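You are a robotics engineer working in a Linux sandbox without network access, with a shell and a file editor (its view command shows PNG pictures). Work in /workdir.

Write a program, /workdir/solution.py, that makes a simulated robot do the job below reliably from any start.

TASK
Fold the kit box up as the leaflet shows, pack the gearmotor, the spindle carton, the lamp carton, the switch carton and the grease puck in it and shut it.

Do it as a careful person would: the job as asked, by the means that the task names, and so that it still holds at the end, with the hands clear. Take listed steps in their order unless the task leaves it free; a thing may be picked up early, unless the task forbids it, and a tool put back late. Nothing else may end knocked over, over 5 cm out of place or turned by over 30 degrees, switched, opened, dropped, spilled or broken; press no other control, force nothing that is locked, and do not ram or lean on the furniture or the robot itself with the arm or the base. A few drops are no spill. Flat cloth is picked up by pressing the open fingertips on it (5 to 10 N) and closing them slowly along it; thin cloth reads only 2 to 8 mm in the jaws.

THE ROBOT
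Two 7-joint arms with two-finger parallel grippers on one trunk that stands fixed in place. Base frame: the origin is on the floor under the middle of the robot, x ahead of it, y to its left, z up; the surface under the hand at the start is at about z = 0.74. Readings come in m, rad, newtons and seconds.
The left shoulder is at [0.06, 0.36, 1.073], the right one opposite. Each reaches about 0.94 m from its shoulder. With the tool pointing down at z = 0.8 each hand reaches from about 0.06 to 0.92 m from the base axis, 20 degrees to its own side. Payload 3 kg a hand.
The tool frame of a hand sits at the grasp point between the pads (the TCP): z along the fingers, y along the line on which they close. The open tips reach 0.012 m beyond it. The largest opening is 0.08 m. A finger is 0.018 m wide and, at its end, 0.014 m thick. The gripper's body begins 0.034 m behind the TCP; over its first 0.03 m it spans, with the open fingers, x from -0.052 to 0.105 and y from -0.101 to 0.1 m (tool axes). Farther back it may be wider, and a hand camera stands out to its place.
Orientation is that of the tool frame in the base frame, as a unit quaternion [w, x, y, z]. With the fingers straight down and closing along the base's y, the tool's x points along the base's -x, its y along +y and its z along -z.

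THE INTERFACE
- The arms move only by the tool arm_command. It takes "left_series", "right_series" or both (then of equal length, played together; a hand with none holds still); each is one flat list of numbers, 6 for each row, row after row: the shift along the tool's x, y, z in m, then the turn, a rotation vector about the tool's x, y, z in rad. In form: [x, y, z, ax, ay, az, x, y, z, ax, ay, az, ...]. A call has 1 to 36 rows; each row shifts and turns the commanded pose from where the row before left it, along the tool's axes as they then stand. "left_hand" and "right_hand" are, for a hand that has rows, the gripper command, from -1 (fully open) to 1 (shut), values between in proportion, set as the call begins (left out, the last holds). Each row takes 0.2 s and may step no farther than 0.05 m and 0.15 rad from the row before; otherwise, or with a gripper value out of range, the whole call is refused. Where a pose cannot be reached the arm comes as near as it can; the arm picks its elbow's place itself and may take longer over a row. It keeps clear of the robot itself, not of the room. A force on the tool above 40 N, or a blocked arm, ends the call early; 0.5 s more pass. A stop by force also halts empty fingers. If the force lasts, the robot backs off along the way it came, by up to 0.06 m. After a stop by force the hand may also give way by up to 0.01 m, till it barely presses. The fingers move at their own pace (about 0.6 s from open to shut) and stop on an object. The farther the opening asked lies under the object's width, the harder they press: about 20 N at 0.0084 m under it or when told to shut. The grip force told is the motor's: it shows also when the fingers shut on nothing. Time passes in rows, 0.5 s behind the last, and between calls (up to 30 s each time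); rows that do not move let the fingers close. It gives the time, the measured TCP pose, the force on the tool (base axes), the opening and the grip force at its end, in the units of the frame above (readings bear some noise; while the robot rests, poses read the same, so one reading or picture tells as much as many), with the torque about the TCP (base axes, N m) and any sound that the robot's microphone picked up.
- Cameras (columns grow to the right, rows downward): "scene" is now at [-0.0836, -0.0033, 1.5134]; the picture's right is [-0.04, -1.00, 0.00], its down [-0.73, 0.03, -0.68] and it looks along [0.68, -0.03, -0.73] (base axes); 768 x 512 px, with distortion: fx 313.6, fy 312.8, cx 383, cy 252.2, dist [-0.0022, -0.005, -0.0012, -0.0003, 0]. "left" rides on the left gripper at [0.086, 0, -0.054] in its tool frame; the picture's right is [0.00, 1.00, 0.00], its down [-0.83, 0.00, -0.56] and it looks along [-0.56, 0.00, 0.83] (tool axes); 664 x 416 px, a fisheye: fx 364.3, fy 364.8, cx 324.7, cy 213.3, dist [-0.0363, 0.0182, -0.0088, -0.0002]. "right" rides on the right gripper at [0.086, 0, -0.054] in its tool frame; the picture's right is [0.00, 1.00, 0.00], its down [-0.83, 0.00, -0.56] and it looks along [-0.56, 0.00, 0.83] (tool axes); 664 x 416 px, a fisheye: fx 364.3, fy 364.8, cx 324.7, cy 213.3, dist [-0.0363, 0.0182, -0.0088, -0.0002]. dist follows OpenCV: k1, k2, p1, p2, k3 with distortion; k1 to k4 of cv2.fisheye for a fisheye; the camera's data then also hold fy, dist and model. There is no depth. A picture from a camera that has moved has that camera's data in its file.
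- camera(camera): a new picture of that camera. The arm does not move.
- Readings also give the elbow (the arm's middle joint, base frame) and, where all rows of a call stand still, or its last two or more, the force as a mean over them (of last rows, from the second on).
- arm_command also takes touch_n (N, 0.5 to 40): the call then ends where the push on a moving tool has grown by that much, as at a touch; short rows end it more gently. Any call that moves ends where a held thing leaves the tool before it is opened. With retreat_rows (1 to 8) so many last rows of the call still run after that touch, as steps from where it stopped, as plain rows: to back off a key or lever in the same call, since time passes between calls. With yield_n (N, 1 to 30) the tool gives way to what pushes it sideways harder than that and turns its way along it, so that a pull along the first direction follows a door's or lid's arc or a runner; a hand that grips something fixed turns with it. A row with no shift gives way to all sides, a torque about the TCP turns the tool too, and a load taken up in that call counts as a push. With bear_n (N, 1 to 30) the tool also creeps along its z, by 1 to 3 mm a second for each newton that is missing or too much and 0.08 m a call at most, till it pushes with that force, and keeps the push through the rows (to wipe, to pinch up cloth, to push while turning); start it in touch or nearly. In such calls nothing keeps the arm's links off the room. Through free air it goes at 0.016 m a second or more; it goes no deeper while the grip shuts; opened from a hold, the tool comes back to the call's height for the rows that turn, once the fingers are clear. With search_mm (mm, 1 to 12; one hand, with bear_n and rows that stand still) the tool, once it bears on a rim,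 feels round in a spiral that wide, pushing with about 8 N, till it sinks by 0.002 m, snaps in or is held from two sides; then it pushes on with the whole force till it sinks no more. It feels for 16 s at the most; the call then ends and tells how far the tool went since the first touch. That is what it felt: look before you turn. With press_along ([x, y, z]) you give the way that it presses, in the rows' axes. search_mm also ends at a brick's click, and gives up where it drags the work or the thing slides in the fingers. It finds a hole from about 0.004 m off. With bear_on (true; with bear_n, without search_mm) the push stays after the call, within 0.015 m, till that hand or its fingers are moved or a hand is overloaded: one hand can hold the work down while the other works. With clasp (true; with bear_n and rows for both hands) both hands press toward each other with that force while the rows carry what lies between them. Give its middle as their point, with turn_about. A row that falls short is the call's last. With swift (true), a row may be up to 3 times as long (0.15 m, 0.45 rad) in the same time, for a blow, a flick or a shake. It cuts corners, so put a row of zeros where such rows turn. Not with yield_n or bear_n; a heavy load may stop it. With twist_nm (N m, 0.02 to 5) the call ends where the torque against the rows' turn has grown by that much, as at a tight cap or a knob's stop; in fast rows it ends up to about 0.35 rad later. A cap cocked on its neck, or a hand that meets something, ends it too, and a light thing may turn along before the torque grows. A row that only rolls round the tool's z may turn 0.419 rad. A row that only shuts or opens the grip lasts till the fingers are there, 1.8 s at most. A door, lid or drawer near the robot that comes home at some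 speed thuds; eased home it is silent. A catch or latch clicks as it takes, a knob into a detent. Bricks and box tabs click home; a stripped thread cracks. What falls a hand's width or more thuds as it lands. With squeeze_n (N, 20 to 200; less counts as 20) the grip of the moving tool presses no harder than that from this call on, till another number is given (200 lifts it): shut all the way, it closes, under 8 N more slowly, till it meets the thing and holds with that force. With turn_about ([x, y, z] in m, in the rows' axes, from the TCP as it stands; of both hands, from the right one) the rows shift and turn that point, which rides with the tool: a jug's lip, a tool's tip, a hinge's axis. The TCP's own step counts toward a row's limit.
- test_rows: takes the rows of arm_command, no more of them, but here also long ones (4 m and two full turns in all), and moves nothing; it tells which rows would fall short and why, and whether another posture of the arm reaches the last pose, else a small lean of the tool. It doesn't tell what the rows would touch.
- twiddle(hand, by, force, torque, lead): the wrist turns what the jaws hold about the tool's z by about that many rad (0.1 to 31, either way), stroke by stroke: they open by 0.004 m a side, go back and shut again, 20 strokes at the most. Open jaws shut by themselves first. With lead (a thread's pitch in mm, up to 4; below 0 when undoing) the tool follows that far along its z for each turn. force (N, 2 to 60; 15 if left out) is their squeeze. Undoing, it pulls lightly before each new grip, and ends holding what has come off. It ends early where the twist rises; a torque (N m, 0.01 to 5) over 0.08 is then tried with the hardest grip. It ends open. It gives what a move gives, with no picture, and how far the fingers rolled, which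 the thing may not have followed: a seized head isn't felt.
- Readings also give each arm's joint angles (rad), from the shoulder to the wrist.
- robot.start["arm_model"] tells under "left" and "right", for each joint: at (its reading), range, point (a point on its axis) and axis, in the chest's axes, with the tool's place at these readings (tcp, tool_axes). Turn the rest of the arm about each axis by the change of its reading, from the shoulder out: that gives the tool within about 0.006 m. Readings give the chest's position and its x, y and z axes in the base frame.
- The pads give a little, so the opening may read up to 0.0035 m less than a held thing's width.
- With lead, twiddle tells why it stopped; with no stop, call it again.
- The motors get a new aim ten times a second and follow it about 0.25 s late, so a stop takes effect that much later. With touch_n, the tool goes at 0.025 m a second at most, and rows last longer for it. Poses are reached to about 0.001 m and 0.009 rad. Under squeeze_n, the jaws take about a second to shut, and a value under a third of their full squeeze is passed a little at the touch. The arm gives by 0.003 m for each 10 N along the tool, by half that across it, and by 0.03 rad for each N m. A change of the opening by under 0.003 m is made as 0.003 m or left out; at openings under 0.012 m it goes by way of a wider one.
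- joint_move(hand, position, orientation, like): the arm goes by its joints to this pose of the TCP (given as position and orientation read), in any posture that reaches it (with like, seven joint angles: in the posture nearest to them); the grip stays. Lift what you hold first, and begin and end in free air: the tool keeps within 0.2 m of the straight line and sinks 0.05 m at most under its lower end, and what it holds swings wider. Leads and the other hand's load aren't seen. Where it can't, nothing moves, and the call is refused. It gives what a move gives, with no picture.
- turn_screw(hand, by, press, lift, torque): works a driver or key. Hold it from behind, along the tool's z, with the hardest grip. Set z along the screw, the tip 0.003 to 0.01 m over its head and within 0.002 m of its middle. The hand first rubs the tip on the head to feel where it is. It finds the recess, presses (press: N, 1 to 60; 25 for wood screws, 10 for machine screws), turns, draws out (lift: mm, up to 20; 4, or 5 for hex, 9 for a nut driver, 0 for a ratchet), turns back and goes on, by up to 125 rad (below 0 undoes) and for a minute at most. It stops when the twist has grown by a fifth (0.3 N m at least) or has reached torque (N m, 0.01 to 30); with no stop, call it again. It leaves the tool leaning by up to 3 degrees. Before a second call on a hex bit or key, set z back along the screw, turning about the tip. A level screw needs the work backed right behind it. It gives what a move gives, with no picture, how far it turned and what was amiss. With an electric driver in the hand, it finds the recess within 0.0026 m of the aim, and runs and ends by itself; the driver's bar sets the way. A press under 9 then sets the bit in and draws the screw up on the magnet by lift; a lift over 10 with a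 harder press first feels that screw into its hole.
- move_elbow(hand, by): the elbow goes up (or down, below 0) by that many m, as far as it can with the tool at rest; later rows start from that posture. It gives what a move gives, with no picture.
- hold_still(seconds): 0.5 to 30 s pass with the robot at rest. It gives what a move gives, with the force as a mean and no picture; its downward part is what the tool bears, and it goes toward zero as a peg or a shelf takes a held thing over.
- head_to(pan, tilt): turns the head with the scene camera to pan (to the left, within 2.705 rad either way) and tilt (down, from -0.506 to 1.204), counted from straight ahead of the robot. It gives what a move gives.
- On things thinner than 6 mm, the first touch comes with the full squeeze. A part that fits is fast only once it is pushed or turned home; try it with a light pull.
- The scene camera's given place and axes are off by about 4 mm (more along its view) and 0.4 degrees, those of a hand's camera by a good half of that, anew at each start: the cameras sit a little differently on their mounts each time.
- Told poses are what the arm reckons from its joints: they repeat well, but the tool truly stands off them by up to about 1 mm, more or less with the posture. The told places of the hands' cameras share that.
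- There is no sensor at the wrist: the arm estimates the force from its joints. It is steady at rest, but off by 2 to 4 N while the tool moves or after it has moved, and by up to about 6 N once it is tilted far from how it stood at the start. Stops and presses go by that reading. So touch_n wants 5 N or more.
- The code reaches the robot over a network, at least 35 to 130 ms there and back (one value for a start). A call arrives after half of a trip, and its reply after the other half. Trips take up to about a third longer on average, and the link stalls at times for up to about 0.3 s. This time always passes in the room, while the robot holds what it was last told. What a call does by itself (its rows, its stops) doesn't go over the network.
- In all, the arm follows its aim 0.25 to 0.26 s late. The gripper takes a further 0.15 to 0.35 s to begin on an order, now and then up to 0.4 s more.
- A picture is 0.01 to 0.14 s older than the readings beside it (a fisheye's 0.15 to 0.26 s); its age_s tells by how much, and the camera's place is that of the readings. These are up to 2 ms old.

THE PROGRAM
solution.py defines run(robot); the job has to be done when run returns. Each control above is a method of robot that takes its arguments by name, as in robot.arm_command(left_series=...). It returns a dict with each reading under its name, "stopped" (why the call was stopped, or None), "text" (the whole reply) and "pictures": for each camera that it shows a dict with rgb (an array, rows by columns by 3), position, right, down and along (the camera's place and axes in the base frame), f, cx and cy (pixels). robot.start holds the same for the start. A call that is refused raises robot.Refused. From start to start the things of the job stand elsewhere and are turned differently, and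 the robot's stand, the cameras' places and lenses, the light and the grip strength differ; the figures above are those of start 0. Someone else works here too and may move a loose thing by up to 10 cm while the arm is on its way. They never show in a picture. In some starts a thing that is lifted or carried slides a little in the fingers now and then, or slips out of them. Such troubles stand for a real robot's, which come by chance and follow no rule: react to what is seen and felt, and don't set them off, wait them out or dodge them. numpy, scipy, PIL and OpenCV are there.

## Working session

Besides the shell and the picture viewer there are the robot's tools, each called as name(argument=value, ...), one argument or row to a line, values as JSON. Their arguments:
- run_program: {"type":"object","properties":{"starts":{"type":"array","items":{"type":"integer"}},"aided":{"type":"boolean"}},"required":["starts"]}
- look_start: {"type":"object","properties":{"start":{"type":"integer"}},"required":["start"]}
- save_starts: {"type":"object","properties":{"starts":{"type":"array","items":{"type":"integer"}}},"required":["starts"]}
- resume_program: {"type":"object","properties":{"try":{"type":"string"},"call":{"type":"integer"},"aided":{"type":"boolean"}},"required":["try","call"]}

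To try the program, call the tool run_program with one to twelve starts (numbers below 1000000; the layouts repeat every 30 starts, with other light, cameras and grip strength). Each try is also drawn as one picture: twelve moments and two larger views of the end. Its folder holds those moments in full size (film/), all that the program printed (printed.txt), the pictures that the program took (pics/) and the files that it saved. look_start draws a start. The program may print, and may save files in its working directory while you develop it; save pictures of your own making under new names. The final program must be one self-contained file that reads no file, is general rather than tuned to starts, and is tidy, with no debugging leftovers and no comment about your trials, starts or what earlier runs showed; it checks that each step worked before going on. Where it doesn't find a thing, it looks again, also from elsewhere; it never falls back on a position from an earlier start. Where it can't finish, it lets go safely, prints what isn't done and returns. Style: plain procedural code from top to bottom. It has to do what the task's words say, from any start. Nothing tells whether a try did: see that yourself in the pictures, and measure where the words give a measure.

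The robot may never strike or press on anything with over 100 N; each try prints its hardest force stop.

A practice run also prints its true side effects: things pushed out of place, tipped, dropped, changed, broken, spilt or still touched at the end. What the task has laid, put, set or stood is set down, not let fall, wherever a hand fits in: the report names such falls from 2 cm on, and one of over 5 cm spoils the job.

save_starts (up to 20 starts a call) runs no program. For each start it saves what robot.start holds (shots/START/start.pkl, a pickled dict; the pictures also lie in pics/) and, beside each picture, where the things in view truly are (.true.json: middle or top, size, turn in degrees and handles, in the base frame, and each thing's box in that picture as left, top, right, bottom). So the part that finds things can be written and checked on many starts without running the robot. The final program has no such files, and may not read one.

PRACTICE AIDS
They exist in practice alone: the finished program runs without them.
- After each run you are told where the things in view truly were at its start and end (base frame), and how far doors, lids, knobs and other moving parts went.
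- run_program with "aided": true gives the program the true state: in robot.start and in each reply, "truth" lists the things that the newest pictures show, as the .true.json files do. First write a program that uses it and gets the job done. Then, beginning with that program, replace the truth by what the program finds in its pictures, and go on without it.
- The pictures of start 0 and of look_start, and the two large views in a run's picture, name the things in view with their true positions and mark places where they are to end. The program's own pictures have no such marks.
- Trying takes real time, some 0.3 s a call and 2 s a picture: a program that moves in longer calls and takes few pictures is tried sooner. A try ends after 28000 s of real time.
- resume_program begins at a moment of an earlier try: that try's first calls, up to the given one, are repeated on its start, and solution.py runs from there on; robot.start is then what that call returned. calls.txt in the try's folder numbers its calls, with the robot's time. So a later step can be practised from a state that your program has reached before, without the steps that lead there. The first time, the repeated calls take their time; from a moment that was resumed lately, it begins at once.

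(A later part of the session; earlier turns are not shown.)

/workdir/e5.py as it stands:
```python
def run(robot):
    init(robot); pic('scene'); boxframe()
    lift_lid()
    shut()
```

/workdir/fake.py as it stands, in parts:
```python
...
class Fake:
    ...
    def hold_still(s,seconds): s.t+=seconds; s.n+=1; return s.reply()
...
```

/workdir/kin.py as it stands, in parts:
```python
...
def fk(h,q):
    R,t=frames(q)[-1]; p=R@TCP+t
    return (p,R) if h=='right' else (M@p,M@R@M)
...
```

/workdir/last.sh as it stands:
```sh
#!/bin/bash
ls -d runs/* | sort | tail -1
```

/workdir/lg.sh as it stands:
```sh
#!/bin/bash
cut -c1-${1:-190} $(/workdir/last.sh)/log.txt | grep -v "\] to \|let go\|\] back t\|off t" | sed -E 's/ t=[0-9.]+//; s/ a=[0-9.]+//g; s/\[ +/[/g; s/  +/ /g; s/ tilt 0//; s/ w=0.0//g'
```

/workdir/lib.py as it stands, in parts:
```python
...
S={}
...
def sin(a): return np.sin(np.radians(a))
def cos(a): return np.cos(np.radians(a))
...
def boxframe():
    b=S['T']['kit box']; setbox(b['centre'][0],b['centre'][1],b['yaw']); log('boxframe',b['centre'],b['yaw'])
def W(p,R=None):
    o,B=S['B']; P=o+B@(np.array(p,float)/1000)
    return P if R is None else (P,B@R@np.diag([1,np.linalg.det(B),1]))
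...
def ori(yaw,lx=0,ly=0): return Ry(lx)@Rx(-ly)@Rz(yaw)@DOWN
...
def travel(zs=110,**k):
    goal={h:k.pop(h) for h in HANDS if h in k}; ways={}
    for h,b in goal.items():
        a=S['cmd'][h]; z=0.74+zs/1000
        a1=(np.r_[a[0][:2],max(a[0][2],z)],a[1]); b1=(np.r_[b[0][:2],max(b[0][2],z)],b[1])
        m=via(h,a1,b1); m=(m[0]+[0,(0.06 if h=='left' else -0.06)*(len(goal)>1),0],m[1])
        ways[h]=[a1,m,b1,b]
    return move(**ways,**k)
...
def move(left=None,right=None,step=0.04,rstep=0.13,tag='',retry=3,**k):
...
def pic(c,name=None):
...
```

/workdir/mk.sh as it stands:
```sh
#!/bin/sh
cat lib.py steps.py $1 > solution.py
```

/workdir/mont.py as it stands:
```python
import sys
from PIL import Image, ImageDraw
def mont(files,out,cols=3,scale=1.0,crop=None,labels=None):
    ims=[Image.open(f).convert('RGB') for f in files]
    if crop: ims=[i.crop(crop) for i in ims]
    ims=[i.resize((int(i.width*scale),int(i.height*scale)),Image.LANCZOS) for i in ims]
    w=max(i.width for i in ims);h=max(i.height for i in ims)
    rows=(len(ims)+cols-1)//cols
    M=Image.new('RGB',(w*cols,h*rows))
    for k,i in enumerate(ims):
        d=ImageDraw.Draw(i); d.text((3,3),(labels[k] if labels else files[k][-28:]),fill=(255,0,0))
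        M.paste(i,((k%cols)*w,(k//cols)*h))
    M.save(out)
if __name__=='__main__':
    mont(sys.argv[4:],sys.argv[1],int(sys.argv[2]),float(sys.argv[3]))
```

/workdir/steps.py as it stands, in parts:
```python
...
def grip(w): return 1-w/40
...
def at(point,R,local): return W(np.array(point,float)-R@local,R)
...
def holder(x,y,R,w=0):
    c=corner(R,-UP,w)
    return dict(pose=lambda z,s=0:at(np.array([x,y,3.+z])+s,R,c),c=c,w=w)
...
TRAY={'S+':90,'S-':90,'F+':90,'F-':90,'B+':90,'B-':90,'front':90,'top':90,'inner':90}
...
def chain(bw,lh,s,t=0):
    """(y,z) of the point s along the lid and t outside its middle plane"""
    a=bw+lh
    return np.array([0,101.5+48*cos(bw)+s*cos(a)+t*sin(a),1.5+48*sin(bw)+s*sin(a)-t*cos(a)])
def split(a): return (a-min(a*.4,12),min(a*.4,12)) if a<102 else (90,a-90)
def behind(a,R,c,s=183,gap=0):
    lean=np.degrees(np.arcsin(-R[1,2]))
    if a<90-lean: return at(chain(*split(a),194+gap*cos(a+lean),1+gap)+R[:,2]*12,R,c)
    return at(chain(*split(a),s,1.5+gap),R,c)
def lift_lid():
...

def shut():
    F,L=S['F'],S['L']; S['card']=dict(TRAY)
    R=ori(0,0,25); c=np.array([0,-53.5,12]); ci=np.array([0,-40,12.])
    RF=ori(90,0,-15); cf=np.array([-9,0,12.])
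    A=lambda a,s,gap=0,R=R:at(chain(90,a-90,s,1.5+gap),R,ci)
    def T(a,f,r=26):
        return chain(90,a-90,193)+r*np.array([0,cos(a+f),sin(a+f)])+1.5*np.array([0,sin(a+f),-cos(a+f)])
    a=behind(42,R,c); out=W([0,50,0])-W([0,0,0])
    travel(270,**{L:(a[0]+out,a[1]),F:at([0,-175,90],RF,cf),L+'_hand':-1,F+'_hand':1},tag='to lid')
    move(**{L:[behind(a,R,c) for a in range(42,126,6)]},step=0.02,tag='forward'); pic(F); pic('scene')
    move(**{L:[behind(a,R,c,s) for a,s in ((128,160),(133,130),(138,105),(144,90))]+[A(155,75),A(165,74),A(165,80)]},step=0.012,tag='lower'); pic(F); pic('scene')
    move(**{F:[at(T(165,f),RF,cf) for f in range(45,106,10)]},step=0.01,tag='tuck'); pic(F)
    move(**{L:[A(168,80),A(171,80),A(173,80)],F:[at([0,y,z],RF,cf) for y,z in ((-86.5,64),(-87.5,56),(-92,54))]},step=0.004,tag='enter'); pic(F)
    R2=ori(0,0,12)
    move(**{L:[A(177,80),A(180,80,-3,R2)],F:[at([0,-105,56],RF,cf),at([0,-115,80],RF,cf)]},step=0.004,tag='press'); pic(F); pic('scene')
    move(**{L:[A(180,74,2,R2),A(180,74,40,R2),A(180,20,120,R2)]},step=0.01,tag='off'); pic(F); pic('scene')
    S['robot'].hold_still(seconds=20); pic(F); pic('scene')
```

```bash
cd /workdir && ls runs/046_start4 runs/046_start4/film | head -80; cat m.py; python3 m.py 3 0.6 11 13 16 19 20 23 26 27 29
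```

```text
runs/046_start4:
calls.txt
film
film.png
joints.txt
log.txt
p1.json
p1.png
p11.json
p11.png
p13.json
p13.png
p16.json
p16.png
p19.json
p19.png
p20.json
p20.png
p23.json
p23.png
p26.json
p26.png
p27.json
p27.png
p29.json
p29.png
p30.json
p30.png
p32.json
p32.png
p34.json
p34.png
p36.json
p36.png
p37.json
p37.png
p39.json
p39.png
p40.json
p40.png
p41.json
p41.png
p42.json
p42.png
pics
printed.txt
solution.py

runs/046_start4/film:
00_307s.png
01_342s.png
02_361s.png
03_406s.png
04_428s.png
05_465s.png
06_490s.png
07_510s.png
08_522s.png
09_537s.png
10_541s.png
11_562s.png
import sys,glob,os
from mont import mont
# usage: m.py cols scale name1 name2 ... (call numbers or saved names; last run or R=dir)
R=os.environ.get('R') or sorted(glob.glob('/workdir/runs/*'))[-1]
f=[]
for a in sys.argv[3:]:
    g=sorted(glob.glob(f'{R}/p{int(a)}.png')) if a.isdigit() else sorted(glob.glob(f'{R}/{a}.png'))
    if not g: print('missing',a)
    f+=g
if os.path.exists('/workdir/v/a.png'): os.remove('/workdir/v/a.png')
mont(f,'/workdir/v/a.png',int(sys.argv[1]),float(sys.argv[2]))
```

View /workdir/v/a.png

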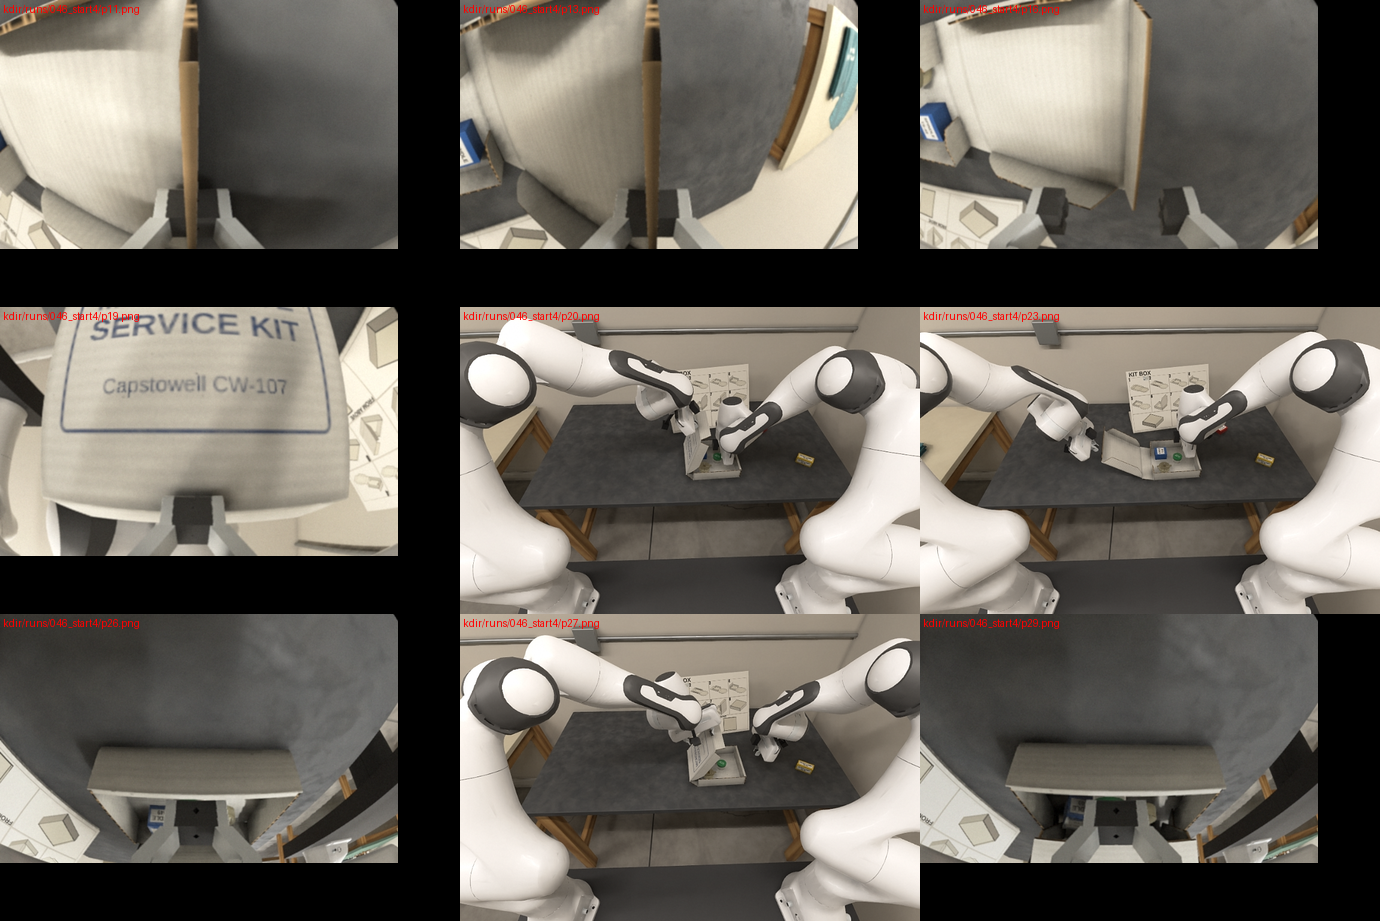

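```bash
cd /workdir
cat fake.py kin.py blank.py
```

```text
"""dry run of solution.py: ideal tracking, reports clearances"""
import sys,json,pickle,os,numpy as np,importlib.util
from kin import *
import blank
H=('left','right')
class Refused(Exception): pass
class Fake:
    Refused=Refused
    def __init__(s,n,box=None,verbose=True):
        s.start=pickle.load(open(f'/workdir/shots/{n}/start.pkl','rb')); s.v=verbose
        s.truth=json.load(open(f'/workdir/shots/{n}/pics/000_scene.true.json'))['things']
        if box: s.truth[0]['centre'][:2]=box[:2]; s.truth[0]['yaw']=box[2]
        s.start['truth']=s.truth; s.t=0; s.n=0
        s.q={h:np.array(s.start[h+'_joint angles']) for h in H}; s.w={h:80. for h in H}
        s.cmd={h:fk(h,s.q[h]) for h in H}; s.out=[]; s.tag=lambda:''
        s.start.update(s.reply())
    def reply(s,text=''):
        r={'stopped':None,'text':text,'time':s.t,'truth':s.truth}
        for h in H:
            p,R=fk(h,s.q[h]); x=Rot.from_matrix(R).as_quat()
            r.update({h+'_position':p,h+'_orientation':np.r_[x[3],x[:3]],h+'_ft_force':np.zeros(3),h+'_wrist_torque':np.zeros(3),h+'_width':s.w[h]/1000,h+'_gripper_force':0,h+'_joint angles':s.q[h].tolist()})
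        return r
    def arm_command(s,left_series=None,right_series=None,left_hand=None,right_hand=None,swift=False,**k):
        ser={h:np.reshape(v,(-1,6)) for h,v in zip(H,(left_series,right_series)) if v is not None}
        for h,g in zip(H,(left_hand,right_hand)):
            if g is not None: assert h in ser and -1<=g<=1; s.w[h]=40*(1-g)
        n=len(next(iter(ser.values()))); assert 1<=n<=36; m=np.full(7,999.); A=s.S.get('card'); X=None if not A else blank.cloud(A,[k for k in A if A[k]])/1000@s.S['B'][1].T+s.S['B'][0]; err=0; f=3 if swift else 1
        for i in range(n):
            for h in ser:
                r=ser[h][i]; assert np.linalg.norm(r[:3])<=.05*f and np.linalg.norm(r[3:])<=.15*f,r
                p,R=s.cmd[h]; s.cmd[h]=p,R=(p+R@r[:3],R@Rot.from_rotvec(r[3:]).as_matrix())
                low=min((np.array([[x,y*(s.w[h]/2+13.5),12] for x in(-9,9) for y in(-1,1)])/1000@R.T+p)[:,2])
                s.q[h],e=ik(h,s.q[h],p+[0,0,max(0,.74-low)],R); err=max(err,e)
            if i%2==0 or i==n-1:
                body=[]
                for h in H:
                    p,R=fk(h,s.q[h]); body.append(((np.vstack(handpts(s.w[h])[6:])/1000@R.T+p)[:,2].min()-.74)*1000)
                lim=min(np.minimum(s.q[h]-LO,HI-s.q[h]).min() for h in H)
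                m=np.minimum(m,np.r_[clear(s.q,s.w),min(body),lim*100,min(abs(s.q[h][5]) for h in H)*100,999 if X is None else min(sdf((X-fk(h,s.q[h])[0])@fk(h,s.q[h])[1]*1000,*b).min() for h in H for b in boxes(s.w[h])[4:])-1.5])
        s.t+=n*.2+.6; s.n+=1
        bad=m[0]<20 or m[1]<12 or m[2]<10 or m[3]<6 or m[4]<8 or err>1e-3 or m[6]<2
        s.out.append((s.n,s.tag(),m,err,bad))
        if s.v==2 or (s.v and bad): print(s.n,s.tag(),'aa %d ha %d hh %d tab %d lim %d q6 %d card %d'%tuple(m),'err %.0f'%(err*1e3),'BAD' if bad else '',*([np.round(s.q[h],1) for h in H] if m[4]<8 or err>1e-3 else []))
        return s.reply()
    def camera(s,camera):
        s.n+=1; return {'pictures':{camera:{'rgb':np.zeros((4,4,3),np.uint8)}},'truth':s.truth}
    def hold_still(s,seconds): s.t+=seconds; s.n+=1; return s.reply()
def dry(n,box=None,v=1,f='/workdir/solution.py'):
    os.makedirs('/tmp/dry',exist_ok=True); os.chdir('/tmp/dry')
    sp=importlib.util.spec_from_file_location('sol',f); m=importlib.util.module_from_spec(sp); sp.loader.exec_module(m)
    R=Fake(n,box,v); R.S=m.S; R.tag=lambda:m.S.get('tag',''); m.S['dry']=True; m.run(R); return R
if __name__=='__main__':
    a=sys.argv[1:]; v=2 if '-v' in a else 1; a=[x for x in a if x!='-v']
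    R=dry(int(a[0]),[float(x) for x in a[1:4]] if len(a)>1 else None,v); print('calls',R.n,'time',round(R.t))
import numpy as np
from scipy.spatial.transform import Rotation as Rot
PT=np.array([[0,0,0],[0,0,0],[0,0,.316],[.0825,0,.316],[0,0,.7],[0,0,.7],[-.088,0,.807]])
AX=np.array([[0,0,1.],[0,1,0],[0,0,1],[0,1,0],[0,0,1],[0,1,0],[0,0,1]])
TCP=np.array([-.088,0,.907]); SH=np.array([.06,-.36,1.073])
LO=np.array([-2.862,-1.728,-2.862,.105,-2.862,-.576,-3.648]); HI=np.array([2.862,1.728,2.862,3.037,2.862,3.124,2.077])
M=np.diag([1.,-1,1])
def rot(a,q):
    c,s=np.cos(q),np.sin(q)
    return np.array([[c,-s,0],[s,c,0],[0,0,1]]) if a[2] else np.array([[c,0,s],[0,1,0],[-s,0,c]])
def frames(q):
    R=np.eye(3); t=SH.copy(); F=[]
    for i in range(7):
        r=rot(AX[i],q[i]); t=t+R@(PT[i]-r@PT[i]); R=R@r; F.append((R,t))
    return F
def fk(h,q):
    R,t=frames(q)[-1]; p=R@TCP+t
    return (p,R) if h=='right' else (M@p,M@R@M)
def jac(q):
    F=frames(q); R,t=F[-1]; p=R@TCP+t; J=np.zeros((6,7))
    for i,(r,tt) in enumerate(F):
        a=r@AX[i]; d=p-(r@PT[i]+tt); J[:3,i]=[a[1]*d[2]-a[2]*d[1],a[2]*d[0]-a[0]*d[2],a[0]*d[1]-a[1]*d[0]]; J[3:,i]=a
    return p,R,J
def ik(h,q,p,R,q0=None,k=0.0,Wt=np.ones(7)):
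    if h=='left': p,R=M@p,M@R@M
    q=np.array(q,float)
    for it in range(25):
        pp,RR,J=jac(q); e=np.r_[p-pp,Rot.from_matrix(R@RR.T).as_rotvec()]
        if it>0 and np.linalg.norm(e)<2e-4: break
        Ji=J.T@np.linalg.inv(J@J.T+1e-4*np.eye(6))
        dq=Ji@e
        if it==0 and q0 is not None: dq+=(np.eye(7)-Ji@J)@(k*Wt*(q0-q))
        q=np.clip(q+dq*min(1,.3/(abs(dq).max()+1e-9)),LO,HI)
    return q,np.linalg.norm(e[:3])+.1*np.linalg.norm(e[3:])
def seg(l,a,b,r,n): return [(l,np.array(a)+(np.array(b)-np.array(a))*t,r) for t in np.linspace(0,1,n)]
ARM=seg(0,[0,0,-.33],[0,0,-.05],.065,5)+seg(1,[0,-.06,0],[0,.06,0],.06,3)+seg(2,[0,0,.1],[0,0,.26],.06,4)+seg(3,[.0825,-.06,.316],[.0825,.06,.316],.056,4)\
 +seg(4,[0,0,.40],[0,0,.49],.056,3)+seg(4,[0,.05,.52],[0,.085,.58],.036,3)+seg(4,[0,.095,.6],[0,.1,.66],.03,3)+seg(4,[0,.05,.7],[0,.085,.7],.046,2)\
 +seg(5,[0,0,.7],[0,.03,.7],.046,2)+seg(5,[-.088,0,.665],[-.088,0,.72],.046,3)+seg(5,[-.044,0,.7],[-.044,0,.7],.045,1)+seg(6,[-.088,0,.76],[-.088,0,.79],.044,2)
def spheres(h,q):
    F=frames(q); C=np.array([F[l][0]@c+F[l][1] for l,c,r in ARM])
    return (C if h=='right' else C@M),np.array([a[2] for a in ARM])
def boxes(w):
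    """hand boxes in tool mm: (lo,hi)"""
    w=w/2
    return [((-9,w,-10),(9,w+13.5,12)),((-9,-w-13.5,-10),(9,-w,12)),((-10,w,-22),(10,w+18,-10)),((-10,-w-18,-22),(10,-w,-10)),
      ((-10.5,w,-34),(10.5,w+26,-22)),((-10.5,-w-26,-34),(10.5,-w,-22)),
      ((-20,-100,-50),(20,100,-34)),((-30,-101,-100),(30,101,-50)),((-52,-16,-85),(-28,16,-40)),((75,-22,-85),(110,22,-43)),((28,-16,-100),(85,16,-70))]
def boxpts(lo,hi,d=12):
    g=[np.linspace(a,b,int(np.ceil((b-a)/d))+1) for a,b in zip(lo,hi)]
    P=np.stack(np.meshgrid(*g,indexing='ij'),-1).reshape(-1,3)
    return P[((P==np.array(lo))|(P==np.array(hi))).sum(1)>=1]
_c={}
def handpts(w):
    w=round(w)
    if w not in _c: _c[w]=[boxpts(*b) for b in boxes(w)]
    return _c[w]
def sdf(P,lo,hi):
    d=np.maximum(np.array(lo)-P,P-np.array(hi))
    return np.linalg.norm(np.maximum(d,0),axis=-1)+np.minimum(d.max(-1),0)
def handsdf(pose,w,P):
    L=(P-pose[0])@pose[1]*1000
    return np.min([sdf(L,*b) for b in boxes(w)],0)
def clear(qs,ws):
    """arm-arm, hand-arm, hand-hand clearance in mm"""
    P={h:fk(h,qs[h]) for h in qs}; Sp={h:spheres(h,qs[h]) for h in qs}
    (A,ra),(B,rb)=Sp['left'],Sp['right']
    aa=(np.linalg.norm(A[:,None]-B[None],axis=2)-ra[:,None]-rb[None]).min()*1000
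    ha=min((handsdf(P['left'],ws['left'],B)-rb*1000).min(),(handsdf(P['right'],ws['right'],A)-ra*1000).min())
    hh=999
    if np.linalg.norm(P['left'][0]-P['right'][0])<0.4:
        X=np.vstack(handpts(ws['left']))/1000@P['left'][1].T+P['left'][0]
        hh=handsdf(P['right'],ws['right'],X).min()
    return aa,ha,hh
if __name__=='__main__':
    import json
    for l in open('runs/029_start4/joints.txt'):
        n,tag,ql,qr,g,wl,wr=json.loads(l)
        if 'probe' in tag: print(n,tag,g,np.round(clear({'left':ql,'right':qr},{'left':80,'right':80})),np.round(fk('left',ql)[0],3))
import numpy as np, cv2
from scipy.spatial.transform import Rotation as Rot
def mir(p): return [(-x,y) for x,y in p]
side=[(96.5,-98),(144.5,-98),(144.5,98),(96.5,98)]
fe=[(98.5,-98.2),(143,-98.2),(143,-137),(132,-157),(98.5,-157)]
be=[(98.5,98.2),(143,98.2),(143,133),(132,152.5),(98.5,152.5)]
wing=[(92,155),(110,161),(124,176),(132,199),(132,325),(125,336),(92,336)]
# name: parent, point on hinge, outward direction, outline
PAN={'base':(None,None,None,[(-96.5,-101.5),(96.5,-101.5),(96.5,101.5),(-96.5,101.5)]),
'S+':('base',(96.5,0),(1,0),side),'S-':('base',(-96.5,0),(-1,0),mir(side)),
'F+':('S+',(0,-98.2),(0,-1),fe),'F-':('S-',(0,-98.2),(0,-1),mir(fe)),'B+':('S+',(0,98.2),(0,1),be),'B-':('S-',(0,98.2),(0,1),mir(be)),
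'front':('base',(0,-101.5),(0,-1),[(-96.5,-101.5),(96.5,-101.5),(96.5,-149.6),(-96.5,-149.6)]),
'top':('front',(0,-149.6),(0,-1),[(-92,-149.6),(92,-149.6),(92,-156.5),(-92,-156.5)]),
'inner':('top',(0,-156.5),(0,-1),[(-90,-156.5),(90,-156.5),(90,-203.7),(-90,-203.7)]),
'back':('base',(0,101.5),(0,1),[(-96.5,101.5),(96.5,101.5),(96.5,149.5),(-96.5,149.5)]),
'lid':('back',(0,149.5),(0,1),[(-92,149.5),(92,149.5),(92,342.5),(-92,342.5)]),
'W+':('lid',(92,0),(1,0),wing),'W-':('lid',(-92,0),(-1,0),mir(wing)),
'flap':('lid',(0,342.5),(0,1),[(-88,342.5),(88,342.5),(76,382.5),(-76,382.5)])}
def tf(name,A):
    par,p,d,_=PAN[name]
    if par is None: return np.eye(3),np.zeros(3)
    R,t=tf(par,A); p=np.r_[p,1.5]; r=Rot.from_rotvec(np.cross(np.r_[d,0],[0,0,1])*np.radians(A.get(name,0))).as_matrix()
    return R@r,t+R@(p-r@p)
_p={}
def pts(name,d=6):
    if name not in _p:
        o=np.array(PAN[name][3],float); P=[]
        for a,b in zip(o,np.roll(o,-1,0)): P+=list(np.linspace(a,b,int(np.linalg.norm(b-a)/d)+2))
        lo,hi=o.min(0),o.max(0)
        P+=[(x,y) for x in np.arange(lo[0],hi[0],14) for y in np.arange(lo[1],hi[1],14) if cv2.pointPolygonTest(o.astype(np.float32),(x,y),False)>0]
        _p[name]=np.c_[P,np.full(len(P),1.5)]
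    return _p[name]
def cloud(A,names=None):
    out=[]
    for n in names or PAN:
        R,t=tf(n,A); out.append(pts(n)@R.T+t)
    return np.vstack(out)
```

```bash
cd /workdir && python3 - <<'E'
s=open('steps.py').read()
a=s.index('def split(a)'); b=s.index('PLACES=')
s=s[:a]+'''def lift_lid(to=98):
    F,L=S['F'],S['L']; RH=ori(90,0,-25); S['card']=dict(TRAY)
    H=lambda up:at([0,-25,49.5+up],RH,np.array([15,0,-34.]))
    def G(a,up=0,long=1):
        f=np.interp(a,[0,30,90],[70,60,48]); R=ori(0,0,90-a-f); lh=min(a*.3,15)
        return W(chain(a-lh*.8,lh,193+long)+(27+up)*np.array([0,cos(a+f),sin(a+f)]),R)
    travel(110,**{L:G(0,30),F:H(8),L+'_hand':grip(36),F+'_hand':1},tag='to flap')
    move(**{L:G(0),F:H(-7)},step=0.005,tag='hold')
    move(**{L:G(0),L+'_hand':1},tag='grip'); pic(L)
    move(**{L:[G(a) for a in range(5,61,5)]},step=0.02,tag='raise'); pic(F); pic('scene')
    move(**{L:[G(a) for a in list(range(65,to,5))+[to]]},step=0.02,tag='raise'); pic(F); pic('scene')
    move(**{L:[G(a) for a in range(to-8,49,-8)]},step=0.02,tag='ease')
    move(**{L:[G(50)]*3+[G(50,45)],L+'_hand':grip(44)},step=0.02,tag='free'); pic(L)
    move(**{F:H(80)},step=0.02,tag='let go'); pic('scene'); boxframe()
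'''+s[b:]
a=s.index('def shut()')
s=s[:a]+'''def shut():
    F,L=S['F'],S['L']; S['card']=dict(TRAY)
    co=np.array([0,-53.5,12]); ci=np.array([0,-40,12.])
    RF=ori(90,0,-15); cf=np.array([-9,0,12.])
    def A(a,s,lean,gap=0):
        R=ori(0,0,lean); bw=min(90,a-np.interp(a,[50,100],[8,15]))
        return at(chain(bw,a-bw,s,1.5+gap),R,co if a+lean<180 else ci)
    def T(a,f,r=26):
        return chain(90,a-90,193)+r*np.array([0,cos(a+f),sin(a+f)])+1.5*np.array([0,sin(a+f),-cos(a+f)])
    travel(300,**{L:A(48,180,55,45),F:at([0,-108,22],RF,cf),L+'_hand':-1,F+'_hand':1},tag='to lid')
    move(**{L:[A(48,180,55),A(60,175,55),A(72,160,55),A(82,140,55),A(90,110,52),A(98,85,50),A(106,72,45)]},step=0.012,tag='up'); pic(F); pic('scene')
    move(**{L:[A(a,66,np.interp(a,[106,130],[45,25])) for a in range(110,146,5)]},step=0.008,tag='over'); pic(F); pic('scene')
    move(**{F:[at([0,-150,22],RF,cf),at([0,-150,80],RF,cf)]},step=0.02,tag='aside')
    move(**{L:[A(150,62,25),A(155,74,25),A(165,74,25),A(165,80,25)]},step=0.008,tag='lower'); pic(F); pic('scene')
    move(**{F:[at(T(165,f),RF,cf) for f in range(45,106,10)]},step=0.01,tag='tuck'); pic(F)
    move(**{L:[A(168,80,25),A(171,80,25),A(173,80,25)],F:[at([0,y,z],RF,cf) for y,z in ((-86.5,64),(-87.5,56),(-92,54))]},step=0.004,tag='enter'); pic(F)
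    move(**{L:[A(177,80,25),A(180,80,12,-3)],F:[at([0,-105,56],RF,cf),at([0,-115,80],RF,cf)]},step=0.004,tag='press'); pic(F); pic('scene')
    move(**{L:[A(180,74,12,2),A(180,74,12,40),A(180,20,12,120)]},step=0.01,tag='off'); pic(F); pic('scene')
    S['robot'].hold_still(seconds=20); pic(F); pic('scene')
'''
open('steps.py','w').write(s)
E
./mk.sh e5.py; python3 fake.py 4 0.588 -0.117 3 -v
```

```text
2 to flap aa 212 ha 172 hh 187 tab 25 lim 43 q6 43 card -14 err 0 BAD
3 hold aa 200 ha 244 hh 237 tab 10 lim 76 q6 41 card -14 err 0 BAD
4 grip aa 200 ha 244 hh 237 tab 10 lim 79 q6 41 card -13 err 0 BAD
6 raise aa 60 ha 20 hh 141 tab 10 lim 73 q6 41 card -13 err 0 BAD
9 raise aa -71 ha -43 hh 61 tab 10 lim 54 q6 41 card -13 err 28 BAD [ 1.2  1.2 -0.8  0.7 -0.   2.1  0.6] [ 0.2  0.7  0.2  2.1  0.8  0.4 -2. ]
12 ease aa -65 ha -33 hh 78 tab 10 lim 42 q6 41 card -13 err 3 BAD [ 1.3  0.4 -0.9  2.   0.1  1.   0.4] [ 0.2  0.7  0.2  2.1  0.8  0.4 -2. ]
13 free aa 86 ha 62 hh 163 tab 10 lim 96 q6 41 card -13 err 0 BAD
15 let go aa 68 ha 53 hh 129 tab 27 lim 89 q6 43 card -15 err 0 BAD
17 to lid aa 58 ha 69 hh 79 tab 35 lim 62 q6 42 card 13 err 0 
18 up aa 175 ha 123 hh 166 tab 43 lim 0 q6 22 card 13 err 0 BAD [ 2.9 -0.8 -2.3  2.1  0.8  0.2 -0.4] [ 0.1  0.6  0.1  2.2  0.6  0.4 -1.9]
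21 over aa 147 ha 85 hh 120 tab 44 lim 0 q6 19 card 13 err 20 BAD [ 2.9 -0.9 -2.3  2.  -0.6  0.4  0.9] [ 0.1  0.6  0.1  2.2  0.6  0.4 -1.9]
24 aside aa 159 ha 96 hh 133 tab 44 lim 0 q6 35 card 26 err 0 BAD [ 2.9 -0.9 -2.3  2.  -0.6  0.4  0.9] [ 0.1  0.4  0.   2.2  0.5  0.6 -1.9]
25 lower aa 180 ha 128 hh 112 tab 52 lim 0 q6 35 card 44 err 2 BAD [ 2.9 -1.1 -2.2  1.9 -0.9  0.5  1.1] [ 0.1  0.4  0.   2.2  0.5  0.6 -1.9]
28 tuck aa 127 ha 87 hh 49 tab 54 lim 0 q6 45 card 44 err 0 BAD [ 2.9 -1.1 -2.2  1.9 -0.9  0.5  1.1] [ 0.2  0.4  0.   2.2  0.5  0.5 -1.8]
30 enter aa 121 ha 79 hh 48 tab 43 lim 0 q6 45 card 33 err 0 BAD [ 2.9 -1.1 -2.2  1.8 -0.9  0.5  1.1] [ 0.2  0.5  0.1  2.2  0.5  0.5 -1.9]
32 press aa 110 ha 84 hh 55 tab 39 lim 0 q6 46 card 29 err 3 BAD [ 2.9 -1.2 -2.1  1.7 -1.2  0.8  1.3] [ 0.2  0.4  0.   2.2  0.5  0.5 -1.9]
35 off aa 105 ha 71 hh 65 tab 68 lim 1 q6 53 card 42 err 0 BAD [ 2.6 -1.  -1.9  1.9 -1.   1.   1.2] [ 0.2  0.4  0.   2.2  0.5  0.5 -1.9]
calls 40 time 70
```

```bash
cd /workdir && python3 - <<'E'
s=open('steps.py').read()
a=s.index('def lift_lid'); b=s.index('PLACES=')
s=s[:a]+'''def behind(a,s,R,c,gap=0):
    lean=np.degrees(np.arcsin(-R[1,2])); bw=min(90,a-np.interp(a,[0,30,100],[0,10,15]))
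    if a<90-lean: return at(chain(bw,a-bw,194+gap*cos(a+lean),1+gap)+R[:,2]*12,R,c)
    return at(chain(bw,a-bw,s,1.5+gap),R,c)
def lift_lid():
    F,L=S['F'],S['L']; H=holder(0,-45,ori(90,0,4)); S['card']=dict(TRAY)
    def G(a,up=0):
        f=np.interp(a,[0,30],[70,62]); R=ori(0,0,90-a-f); lh=min(a*.4,12)
        return W(chain(a-lh,lh,193)+(27+up)*np.array([0,cos(a+f),sin(a+f)]),R)
    travel(110,**{L:G(0,30),F:H['pose'](6),L+'_hand':grip(36),F+'_hand':1},tag='to flap')
    move(**{L:G(0),F:H['pose'](-6)},step=0.005,tag='hold')
    move(**{L:G(0),L+'_hand':1},tag='grip'); pic(L)
    move(**{L:[G(a) for a in range(5,56,5)]},step=0.02,tag='raise'); pic(L)
    move(**{L:[G(a) for a in (45,35,25,20)]},step=0.02,tag='ease')
    move(**{L:[G(20)]*3+[G(20,45)],L+'_hand':grip(44)},step=0.02,tag='free'); pic(L)
    B=lambda a,s,lean,gap=0:behind(a,s,ori(-90,0,lean),np.array([-9,0,12.]),gap)
    a=B(18,183,35); out=W([0,50,0])-W([0,0,0])
    travel(170,**{L:(a[0]+out,a[1]),L+'_hand':1},tag='to lid')
    move(**{L:[B(*k) for k in ((18,183,35),(24,183,40),(30,183,50),(38,183,60),(46,175,64),(54,165,66),(62,148,66))]},step=0.015,tag='up'); pic(L); pic('scene')
    move(**{L:[B(*k) for k in ((67,120,66),(72,95,66),(80,72,62),(90,65,56),(100,65,50))]},step=0.01,tag='up'); pic(L); pic(F); pic('scene')
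    move(**{L:[B(*k) for k in ((90,65,56),(80,72,62),(70,100,66),(62,148,66),(52,170,66),(48,180,60),(48,180,60,25))]},step=0.025,tag='ease'); pic(L)
    move(**{F:H['pose'](80)},step=0.02,tag='let go'); pic('scene'); boxframe()
'''+s[b:]
s=s.replace('''        R=ori(0,0,lean); bw=min(90,a-np.interp(a,[50,100],[8,15]))
        return at(chain(bw,a-bw,s,1.5+gap),R,co if a+lean<180 else ci)''','''        return behind(a,s,ori(0,0,lean),co if a+lean<180 else ci,gap)''')
s=s.replace("travel(300,**{L:A(48,180,55,45),F:at([0,-108,22],RF,cf)","travel(120,**{L:A(48,180,55,45),F:at([0,-108,22],RF,cf)")
open('steps.py','w').write(s)
f=open('fake.py').read()
f=f.replace("s.cmd={h:fk(h,s.q[h]) for h in H}; s.out","""if os.environ.get('J'):
            run,call=os.environ['J'].split(':'); J=[json.loads(l) for l in open(f'/workdir/runs/{run}/joints.txt')]; j=[x for x in J if x[0]<=int(call)][-1]
            s.q={'left':np.array(j[2]),'right':np.array(j[3])}
        s.cmd={h:fk(h,s.q[h]) for h in H}; s.out""")
open('fake.py','w').write(f)
E
./mk.sh e5.py; tail -3 runs/044_start4/joints.txt; grep boxframe runs/044_start4/log.txt | tail -1; J=044_start4:999 python3 fake.py 4 0.588 -0.117 3 -v
```

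```text
[40, "over", [-0.489, 0.632, 0.642, 2.244, -0.222, 0.492, -1.236], [0.316, 0.977, 0.473, 1.56, -0.525, 0.674, -0.595], false, 0.0, 0.0]
[42, "back", [-0.614, 0.583, 0.67, 2.283, -0.201, 0.529, -1.34], [0.316, 0.977, 0.473, 1.56, -0.525, 0.674, -0.595], false, 0.0, 0.0]
[43, "let go", [-0.614, 0.585, 0.67, 2.281, -0.201, 0.529, -1.34], [0.298, 0.934, 0.494, 1.588, -0.506, 0.695, -0.604], false, 0.0, 0.0]
boxframe [0.586, -0.111, 0.741] 3.0
2 to flap aa 104 ha 105 hh 81 tab 52 lim 67 q6 31 card 3 err 0 
3 hold aa 284 ha 272 hh 999 tab 24 lim 70 q6 25 card -5 err 0 BAD
4 grip aa 284 ha 272 hh 999 tab 24 lim 72 q6 25 card -5 err 0 BAD
6 raise aa 134 ha 90 hh 165 tab 37 lim 71 q6 27 card -5 err 0 BAD
8 ease aa 150 ha 104 hh 172 tab 45 lim 72 q6 47 card -5 err 0 BAD
9 free aa 255 ha 232 hh 237 tab 45 lim 72 q6 47 card -5 err 0 BAD
11 to lid aa 279 ha 231 hh 999 tab 37 lim 61 q6 45 card -5 err 0 BAD
12 up aa 273 ha 199 hh 212 tab 37 lim 73 q6 46 card -5 err 0 BAD
15 up aa 150 ha 97 hh 93 tab 39 lim 83 q6 36 card -5 err 0 BAD
19 ease aa 177 ha 116 hh 111 tab 42 lim 77 q6 42 card -5 err 0 BAD
21 let go aa 346 ha 280 hh 275 tab 59 lim 77 q6 54 card 8 err 0 
23 to lid aa 354 ha 295 hh 279 tab 33 lim 75 q6 37 card 13 err 0 
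24 up aa 226 ha 172 hh 166 tab 40 lim 77 q6 35 card 13 err 0 
27 over aa 137 ha 131 hh 119 tab 44 lim 82 q6 34 card 13 err 0 
30 aside aa 148 ha 141 hh 132 tab 44 lim 78 q6 36 card 26 err 0 
31 lower aa 134 ha 148 hh 111 tab 52 lim 78 q6 35 card 44 err 0 
34 tuck aa 82 ha 86 hh 48 tab 54 lim 78 q6 35 card 44 err 0 
36 enter aa 82 ha 83 hh 47 tab 43 lim 80 q6 34 card 33 err 0 
38 press aa 87 ha 90 hh 55 tab 39 lim 79 q6 33 card 29 err 0 
41 off aa 90 ha 98 hh 65 tab 68 lim 79 q6 47 card 42 err 0 
calls 46 time 80
```

resume_program(
  try="044_start4",
  call=183,
  aided=true,
)

```text
start 4: the program ran to its end; ended at 404 s after 48 calls; force stops 2, the hardest at 40 N; side effects: none; picture: runs/047_start4/film.png
truly, at the start (base frame, m): kit box middle [0.568, -0.111, 0.741], turned 3.0 degrees; gearmotor middle [0.458, 0.394, 0.756], turned -148.0 degrees; kit box inside top [0.568, -0.11, 0.743], turned 3.0 degrees; spindle carton middle [0.526, -0.386, 0.757], turned -97.0 degrees; lamp carton middle [0.575, -0.473, 0.756], turned -122.0 degrees; switch carton middle [0.801, -0.406, 0.751], turned 125.0 degrees; grease puck middle [0.662, 0.34, 0.755], turned 50.0 degrees; kit box left front ear middle [0.453, -0.244, 0.741], turned to -0.0 degrees (shut 90.0, open 0.0); kit box inner wall middle [0.576, -0.291, 0.741], turned to 0.0 degrees (shut 90.0, open 0.0); kit box wall top middle [0.575, -0.264, 0.741], turned to 0.0 degrees (shut 90.0, open 0.0); kit box front wall middle [0.574, -0.237, 0.741], turned to -0.0 degrees (shut 90.0, open 0.0); kit box left back ear middle [0.441, 0.008, 0.741], turned to 0.0 degrees (shut 90.0, open 0.0); kit box left lid wing middle [0.445, 0.133, 0.741], turned to 0.0 degrees (shut 90.0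, open 0.0); kit box left side middle [0.447, -0.117, 0.741], turned to 0.0 degrees (shut 90.0, open 0.0); kit box back wall middle [0.562, 0.014, 0.741], turned to -0.0 degrees (shut 90.0, open 0.0); kit box lid middle [0.556, 0.135, 0.741], turned to 0.0 degrees (shut 90.0, open 0.0)
truly, at the end (base frame, m): kit box middle [0.59, -0.155, 0.741], turned 3.0 degrees; gearmotor middle [0.458, 0.394, 0.756], turned -148.0 degrees; kit box inside top [0.59, -0.154, 0.743], turned 3.0 degrees; spindle carton middle [0.526, -0.386, 0.757], turned -97.0 degrees; lamp carton middle [0.575, -0.473, 0.756], turned -122.0 degrees; switch carton middle [0.801, -0.406, 0.751], turned 125.0 degrees; grease puck middle [0.662, 0.34, 0.755], turned 50.0 degrees; kit box wall top middle [0.595, -0.254, 0.79], turned to 89.4 degrees (shut 90.0, open 0.0); kit box front wall middle [0.595, -0.257, 0.766], turned to 89.4 degrees (shut 90.0, open 0.0); kit box inner wall middle [0.595, -0.25, 0.766], turned to 89.7 degrees (shut 90.0, open 0.0); kit box left side middle [0.494, -0.16, 0.766], turned to 89.2 degrees (shut 90.0, open 0.0); kit box right back ear middle [0.655, -0.053, 0.766], turned to 87.1 degrees (shut 90.0, open 0.0); kit box left back ear middle [0.516, -0.06, 0.766], turned to 88.8 degrees (shut 90.0, open 0.0); kit box right side middle [0.687, -0.151, 0.766], turned to 89.2 degrees (shut 90.0, open 0.0); kit box back wall middle [0.584, -0.03, 0.745], turned to 8.5 degrees (shut 90.0, open 0.0); kit box lid middle [0.578, 0.089, 0.762], turned to -0.5 degrees (shut 90.0, open 0.0)
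truly, parts that move: kit box left front ear turns from 90 (shut) to 0 (open) degrees: -0 at the start, -0 to 89.6 on the way, 89.6 at the end; kit box inner wall turns from 90 (shut) to 0 (open) degrees: 0 at the start, 0 to 89.7 on the way, 89.7 at the end; kit box wall top turns from 90 (shut) to 0 (open) degrees: 0 at the start, 0 to 89.5 on the way, 89.4 at the end; kit box front wall turns from 90 (shut) to 0 (open) degrees: -0 at the start, -0 to 89.4 on the way, 89.4 at the end; kit box left back ear turns from 90 (shut) to 0 (open) degrees: 0 at the start, 0 to 88.9 on the way, 88.8 at the end; kit box left lid wing turns from 90 (shut) to 0 (open) degrees: 0 at the start, 0 to 97.7 on the way, 97.7 at the end; kit box left side turns from 90 (shut) to 0 (open) degrees: 0 at the start, 0 to 89.2 on the way, 89.2 at the end; kit box back wall turns from 90 (shut) to 0 (open) degrees: -0 at the start, -0 to 8.5 on the way, 8.5 at the end
```

```bash
cd /workdir && ./lg.sh 200; python3 m.py 3 0.6 15 16 19 20 22 24 27 30 33
```

```text
[1] pic scene: LF=63, RLW=99, LLW=98, RBE=87, LBE=89, RS=89, LS=89, IW=90 box [586. -111. 741.] yaw 3.0
boxframe [0.586, -0.111, 0.741] 3.0
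[3] hold l: p=[-0.8 351.9 27.1] e=[-0.8 0.2 0.2] F=[0 0 -2] w=36.0 r: p=[0.9 -52.9 15.2] e=[0.9 0.2 5.6] F=[-1 -1 15] 
[4] grip l: p=[-0.8 352.1 27.5] e=[-0.8 0.4 0.6] F=[0 1 -1] w=2.6 
[5] pic left: LF=70, FW=89, WT=90, RFE=90 box [1. -0.1 1. ] yaw 3.0
[6] raise l: p=[-1. 235. 216.7] e=[-1. -0.1 0.3] F=[1 3 0] w=2.6 
[7] pic left: LF=62, L=14 box [1.1 0.9 1. ] yaw 3.0
[8] ease l: p=[-0.3 332.7 104.7] e=[-0.3 0.3 0.3] F=[-1 3 0] w=2.6 
[9] free l: p=[-1.1 336.4 149. ] e=[-1.1 -0.1 -0.2] F=[-1 0 0] w=43.9 
[10] pic left: LF=63, L=0 box [1. -0.1 1. ] yaw 3.0
[12] up l: p=[0.9 331.4 97.7] e=[0.9 113.4 -67. ] F=[0 -1 -2] STOP stopped in row 9 (right hand): the force on the tool passed its limit at 40 N (the reading 
[13] up l: p=[0.8 287.7 147.5] e=[0.8 69.7 -17.2] F=[-1 -1 -3] r: p=[2.2 -54.2 15.5] e=[2.2 -1. 5.9] F=[1 1 3] STOP stopped in row 15 (right hand): the force
[14] up l: p=[0.3 218.7 165. ] e=[0.3 0.7 0.3] F=[-1 -1 -4] r: p=[2.2 -53.8 15.2] e=[2.2 -0.6 5.6] F=[1 -3 15] 
[15] pic left: LFE=90, BW=7, L=-2 box [2.9 -40.2 1. ] yaw 3.0
[16] pic scene: box [2.9 -40.2 1. ] yaw 3.0
[17] up l: p=[0.5 111.5 114.4] e=[0.5 0.7 -0. ] F=[0 -2 -3] 
[18] pic left: box [2.9 -40.2 1. ] yaw 3.0
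[19] pic right: box [2.9 -40.2 1. ] yaw 3.0
[20] pic scene: box [2.9 -40.2 1. ] yaw 3.0
[21] ease l: p=[-0.5 295.9 145.2] e=[-0.5 0.9 0.8] F=[0 -2 -3] 
[22] pic left: LF=64 box [3. -39.2 1. ] yaw 3.0
[24] pic scene: box [2. -39.2 1. ] yaw 3.0
boxframe [0.59, -0.15, 0.741] 3.0
[26] up l: p=[0.4 130.3 89.5] e=[0.4 0.8 -0.3] F=[1 -2 -1] w=79.9 
[27] pic right: BW=8, L=-0 box [-0.2 -4. 1. ] yaw 3.0
[28] pic scene: box [-0.2 -4. 1. ] yaw 3.0
[29] over l: p=[0.7 102.7 76.2] e=[0.7 0.9 -0.7] F=[-1 -1 -1] w=79.9 
[30] pic right: box [-0.2 -4. 1. ] yaw 3.0
[31] pic scene: box [-0.2 -4. 1. ] yaw 3.0
[32] aside r: p=[0.1 -161.3 88.9] e=[0.1 0.5 -0.4] F=[2 1 0] 
[33] lower l: p=[0.4 68.1 65.7] e=[0.4 2.1 0.1] F=[0 0 -2] w=79.9 
[34] pic right: box [-0.2 -4. 1. ] yaw 3.0
[35] pic scene: box [-0.2 -4. 1. ] yaw 3.0
[36] tuck r: p=[-0.2 -97.4 82.7] e=[-0.2 0.8 -0. ] F=[0 1 0] 
[37] pic right: box [-0.2 -4. 1. ] yaw 3.0
[38] enter l: p=[0.4 64.9 54.9] e=[0.4 1.3 0.2] F=[0 -1 -2] w=79.9 r: p=[0. -103. 64.3] e=[0. 0.8 1. ] F=[0 3 3] 
[39] pic right: box [-0.3 -5. 1. ] yaw 3.0
[40] press l: p=[1. 64.6 52. ] e=[1. 1.5 0.6] F=[0 0 -1] w=79.9 r: p=[-0.2 -126. 89.6] e=[-0.2 0.8 0.3] F=[2 0 0] 
[41] pic right: box [-0.3 -5. 1. ] yaw 3.0
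[42] pic scene: box [-0.3 -5. 1. ] yaw 3.0
[44] pic right: box [-0.3 -5. 1. ] yaw 3.0
[45] pic scene: box [-0.3 -5. 1. ] yaw 3.0
[46] pic right: box [-0.3 -5. 1. ] yaw 3.0
[47] pic scene: box [-0.3 -5. 1. ] yaw 3.0
missing 33
```

```bash
cd /workdir && python3 m.py 3 0.6 7 10 15 16 19 20; grep -n "to lid" runs/047_start4/log.txt | cut -c1-250
```

```text
12:[11] to lid t=331.1 l: p=[ -0.3 390.   65.8] e=[-0.3 -0.6  0.5] a=0.1 F=[ 0  0 -1] w=0.0 
27:[25] to lid t=355.4 l: p=[  0.2 336.2  96.9] e=[0.2 0.7 1. ] a=0.4 F=[ 0 -1 -1] w=79.9 r: p=[   0.5 -120.1   31.4] e=[ 0.5 -0.3  0.1] a=0.4 F=[1 1 1] w=0.0 
```

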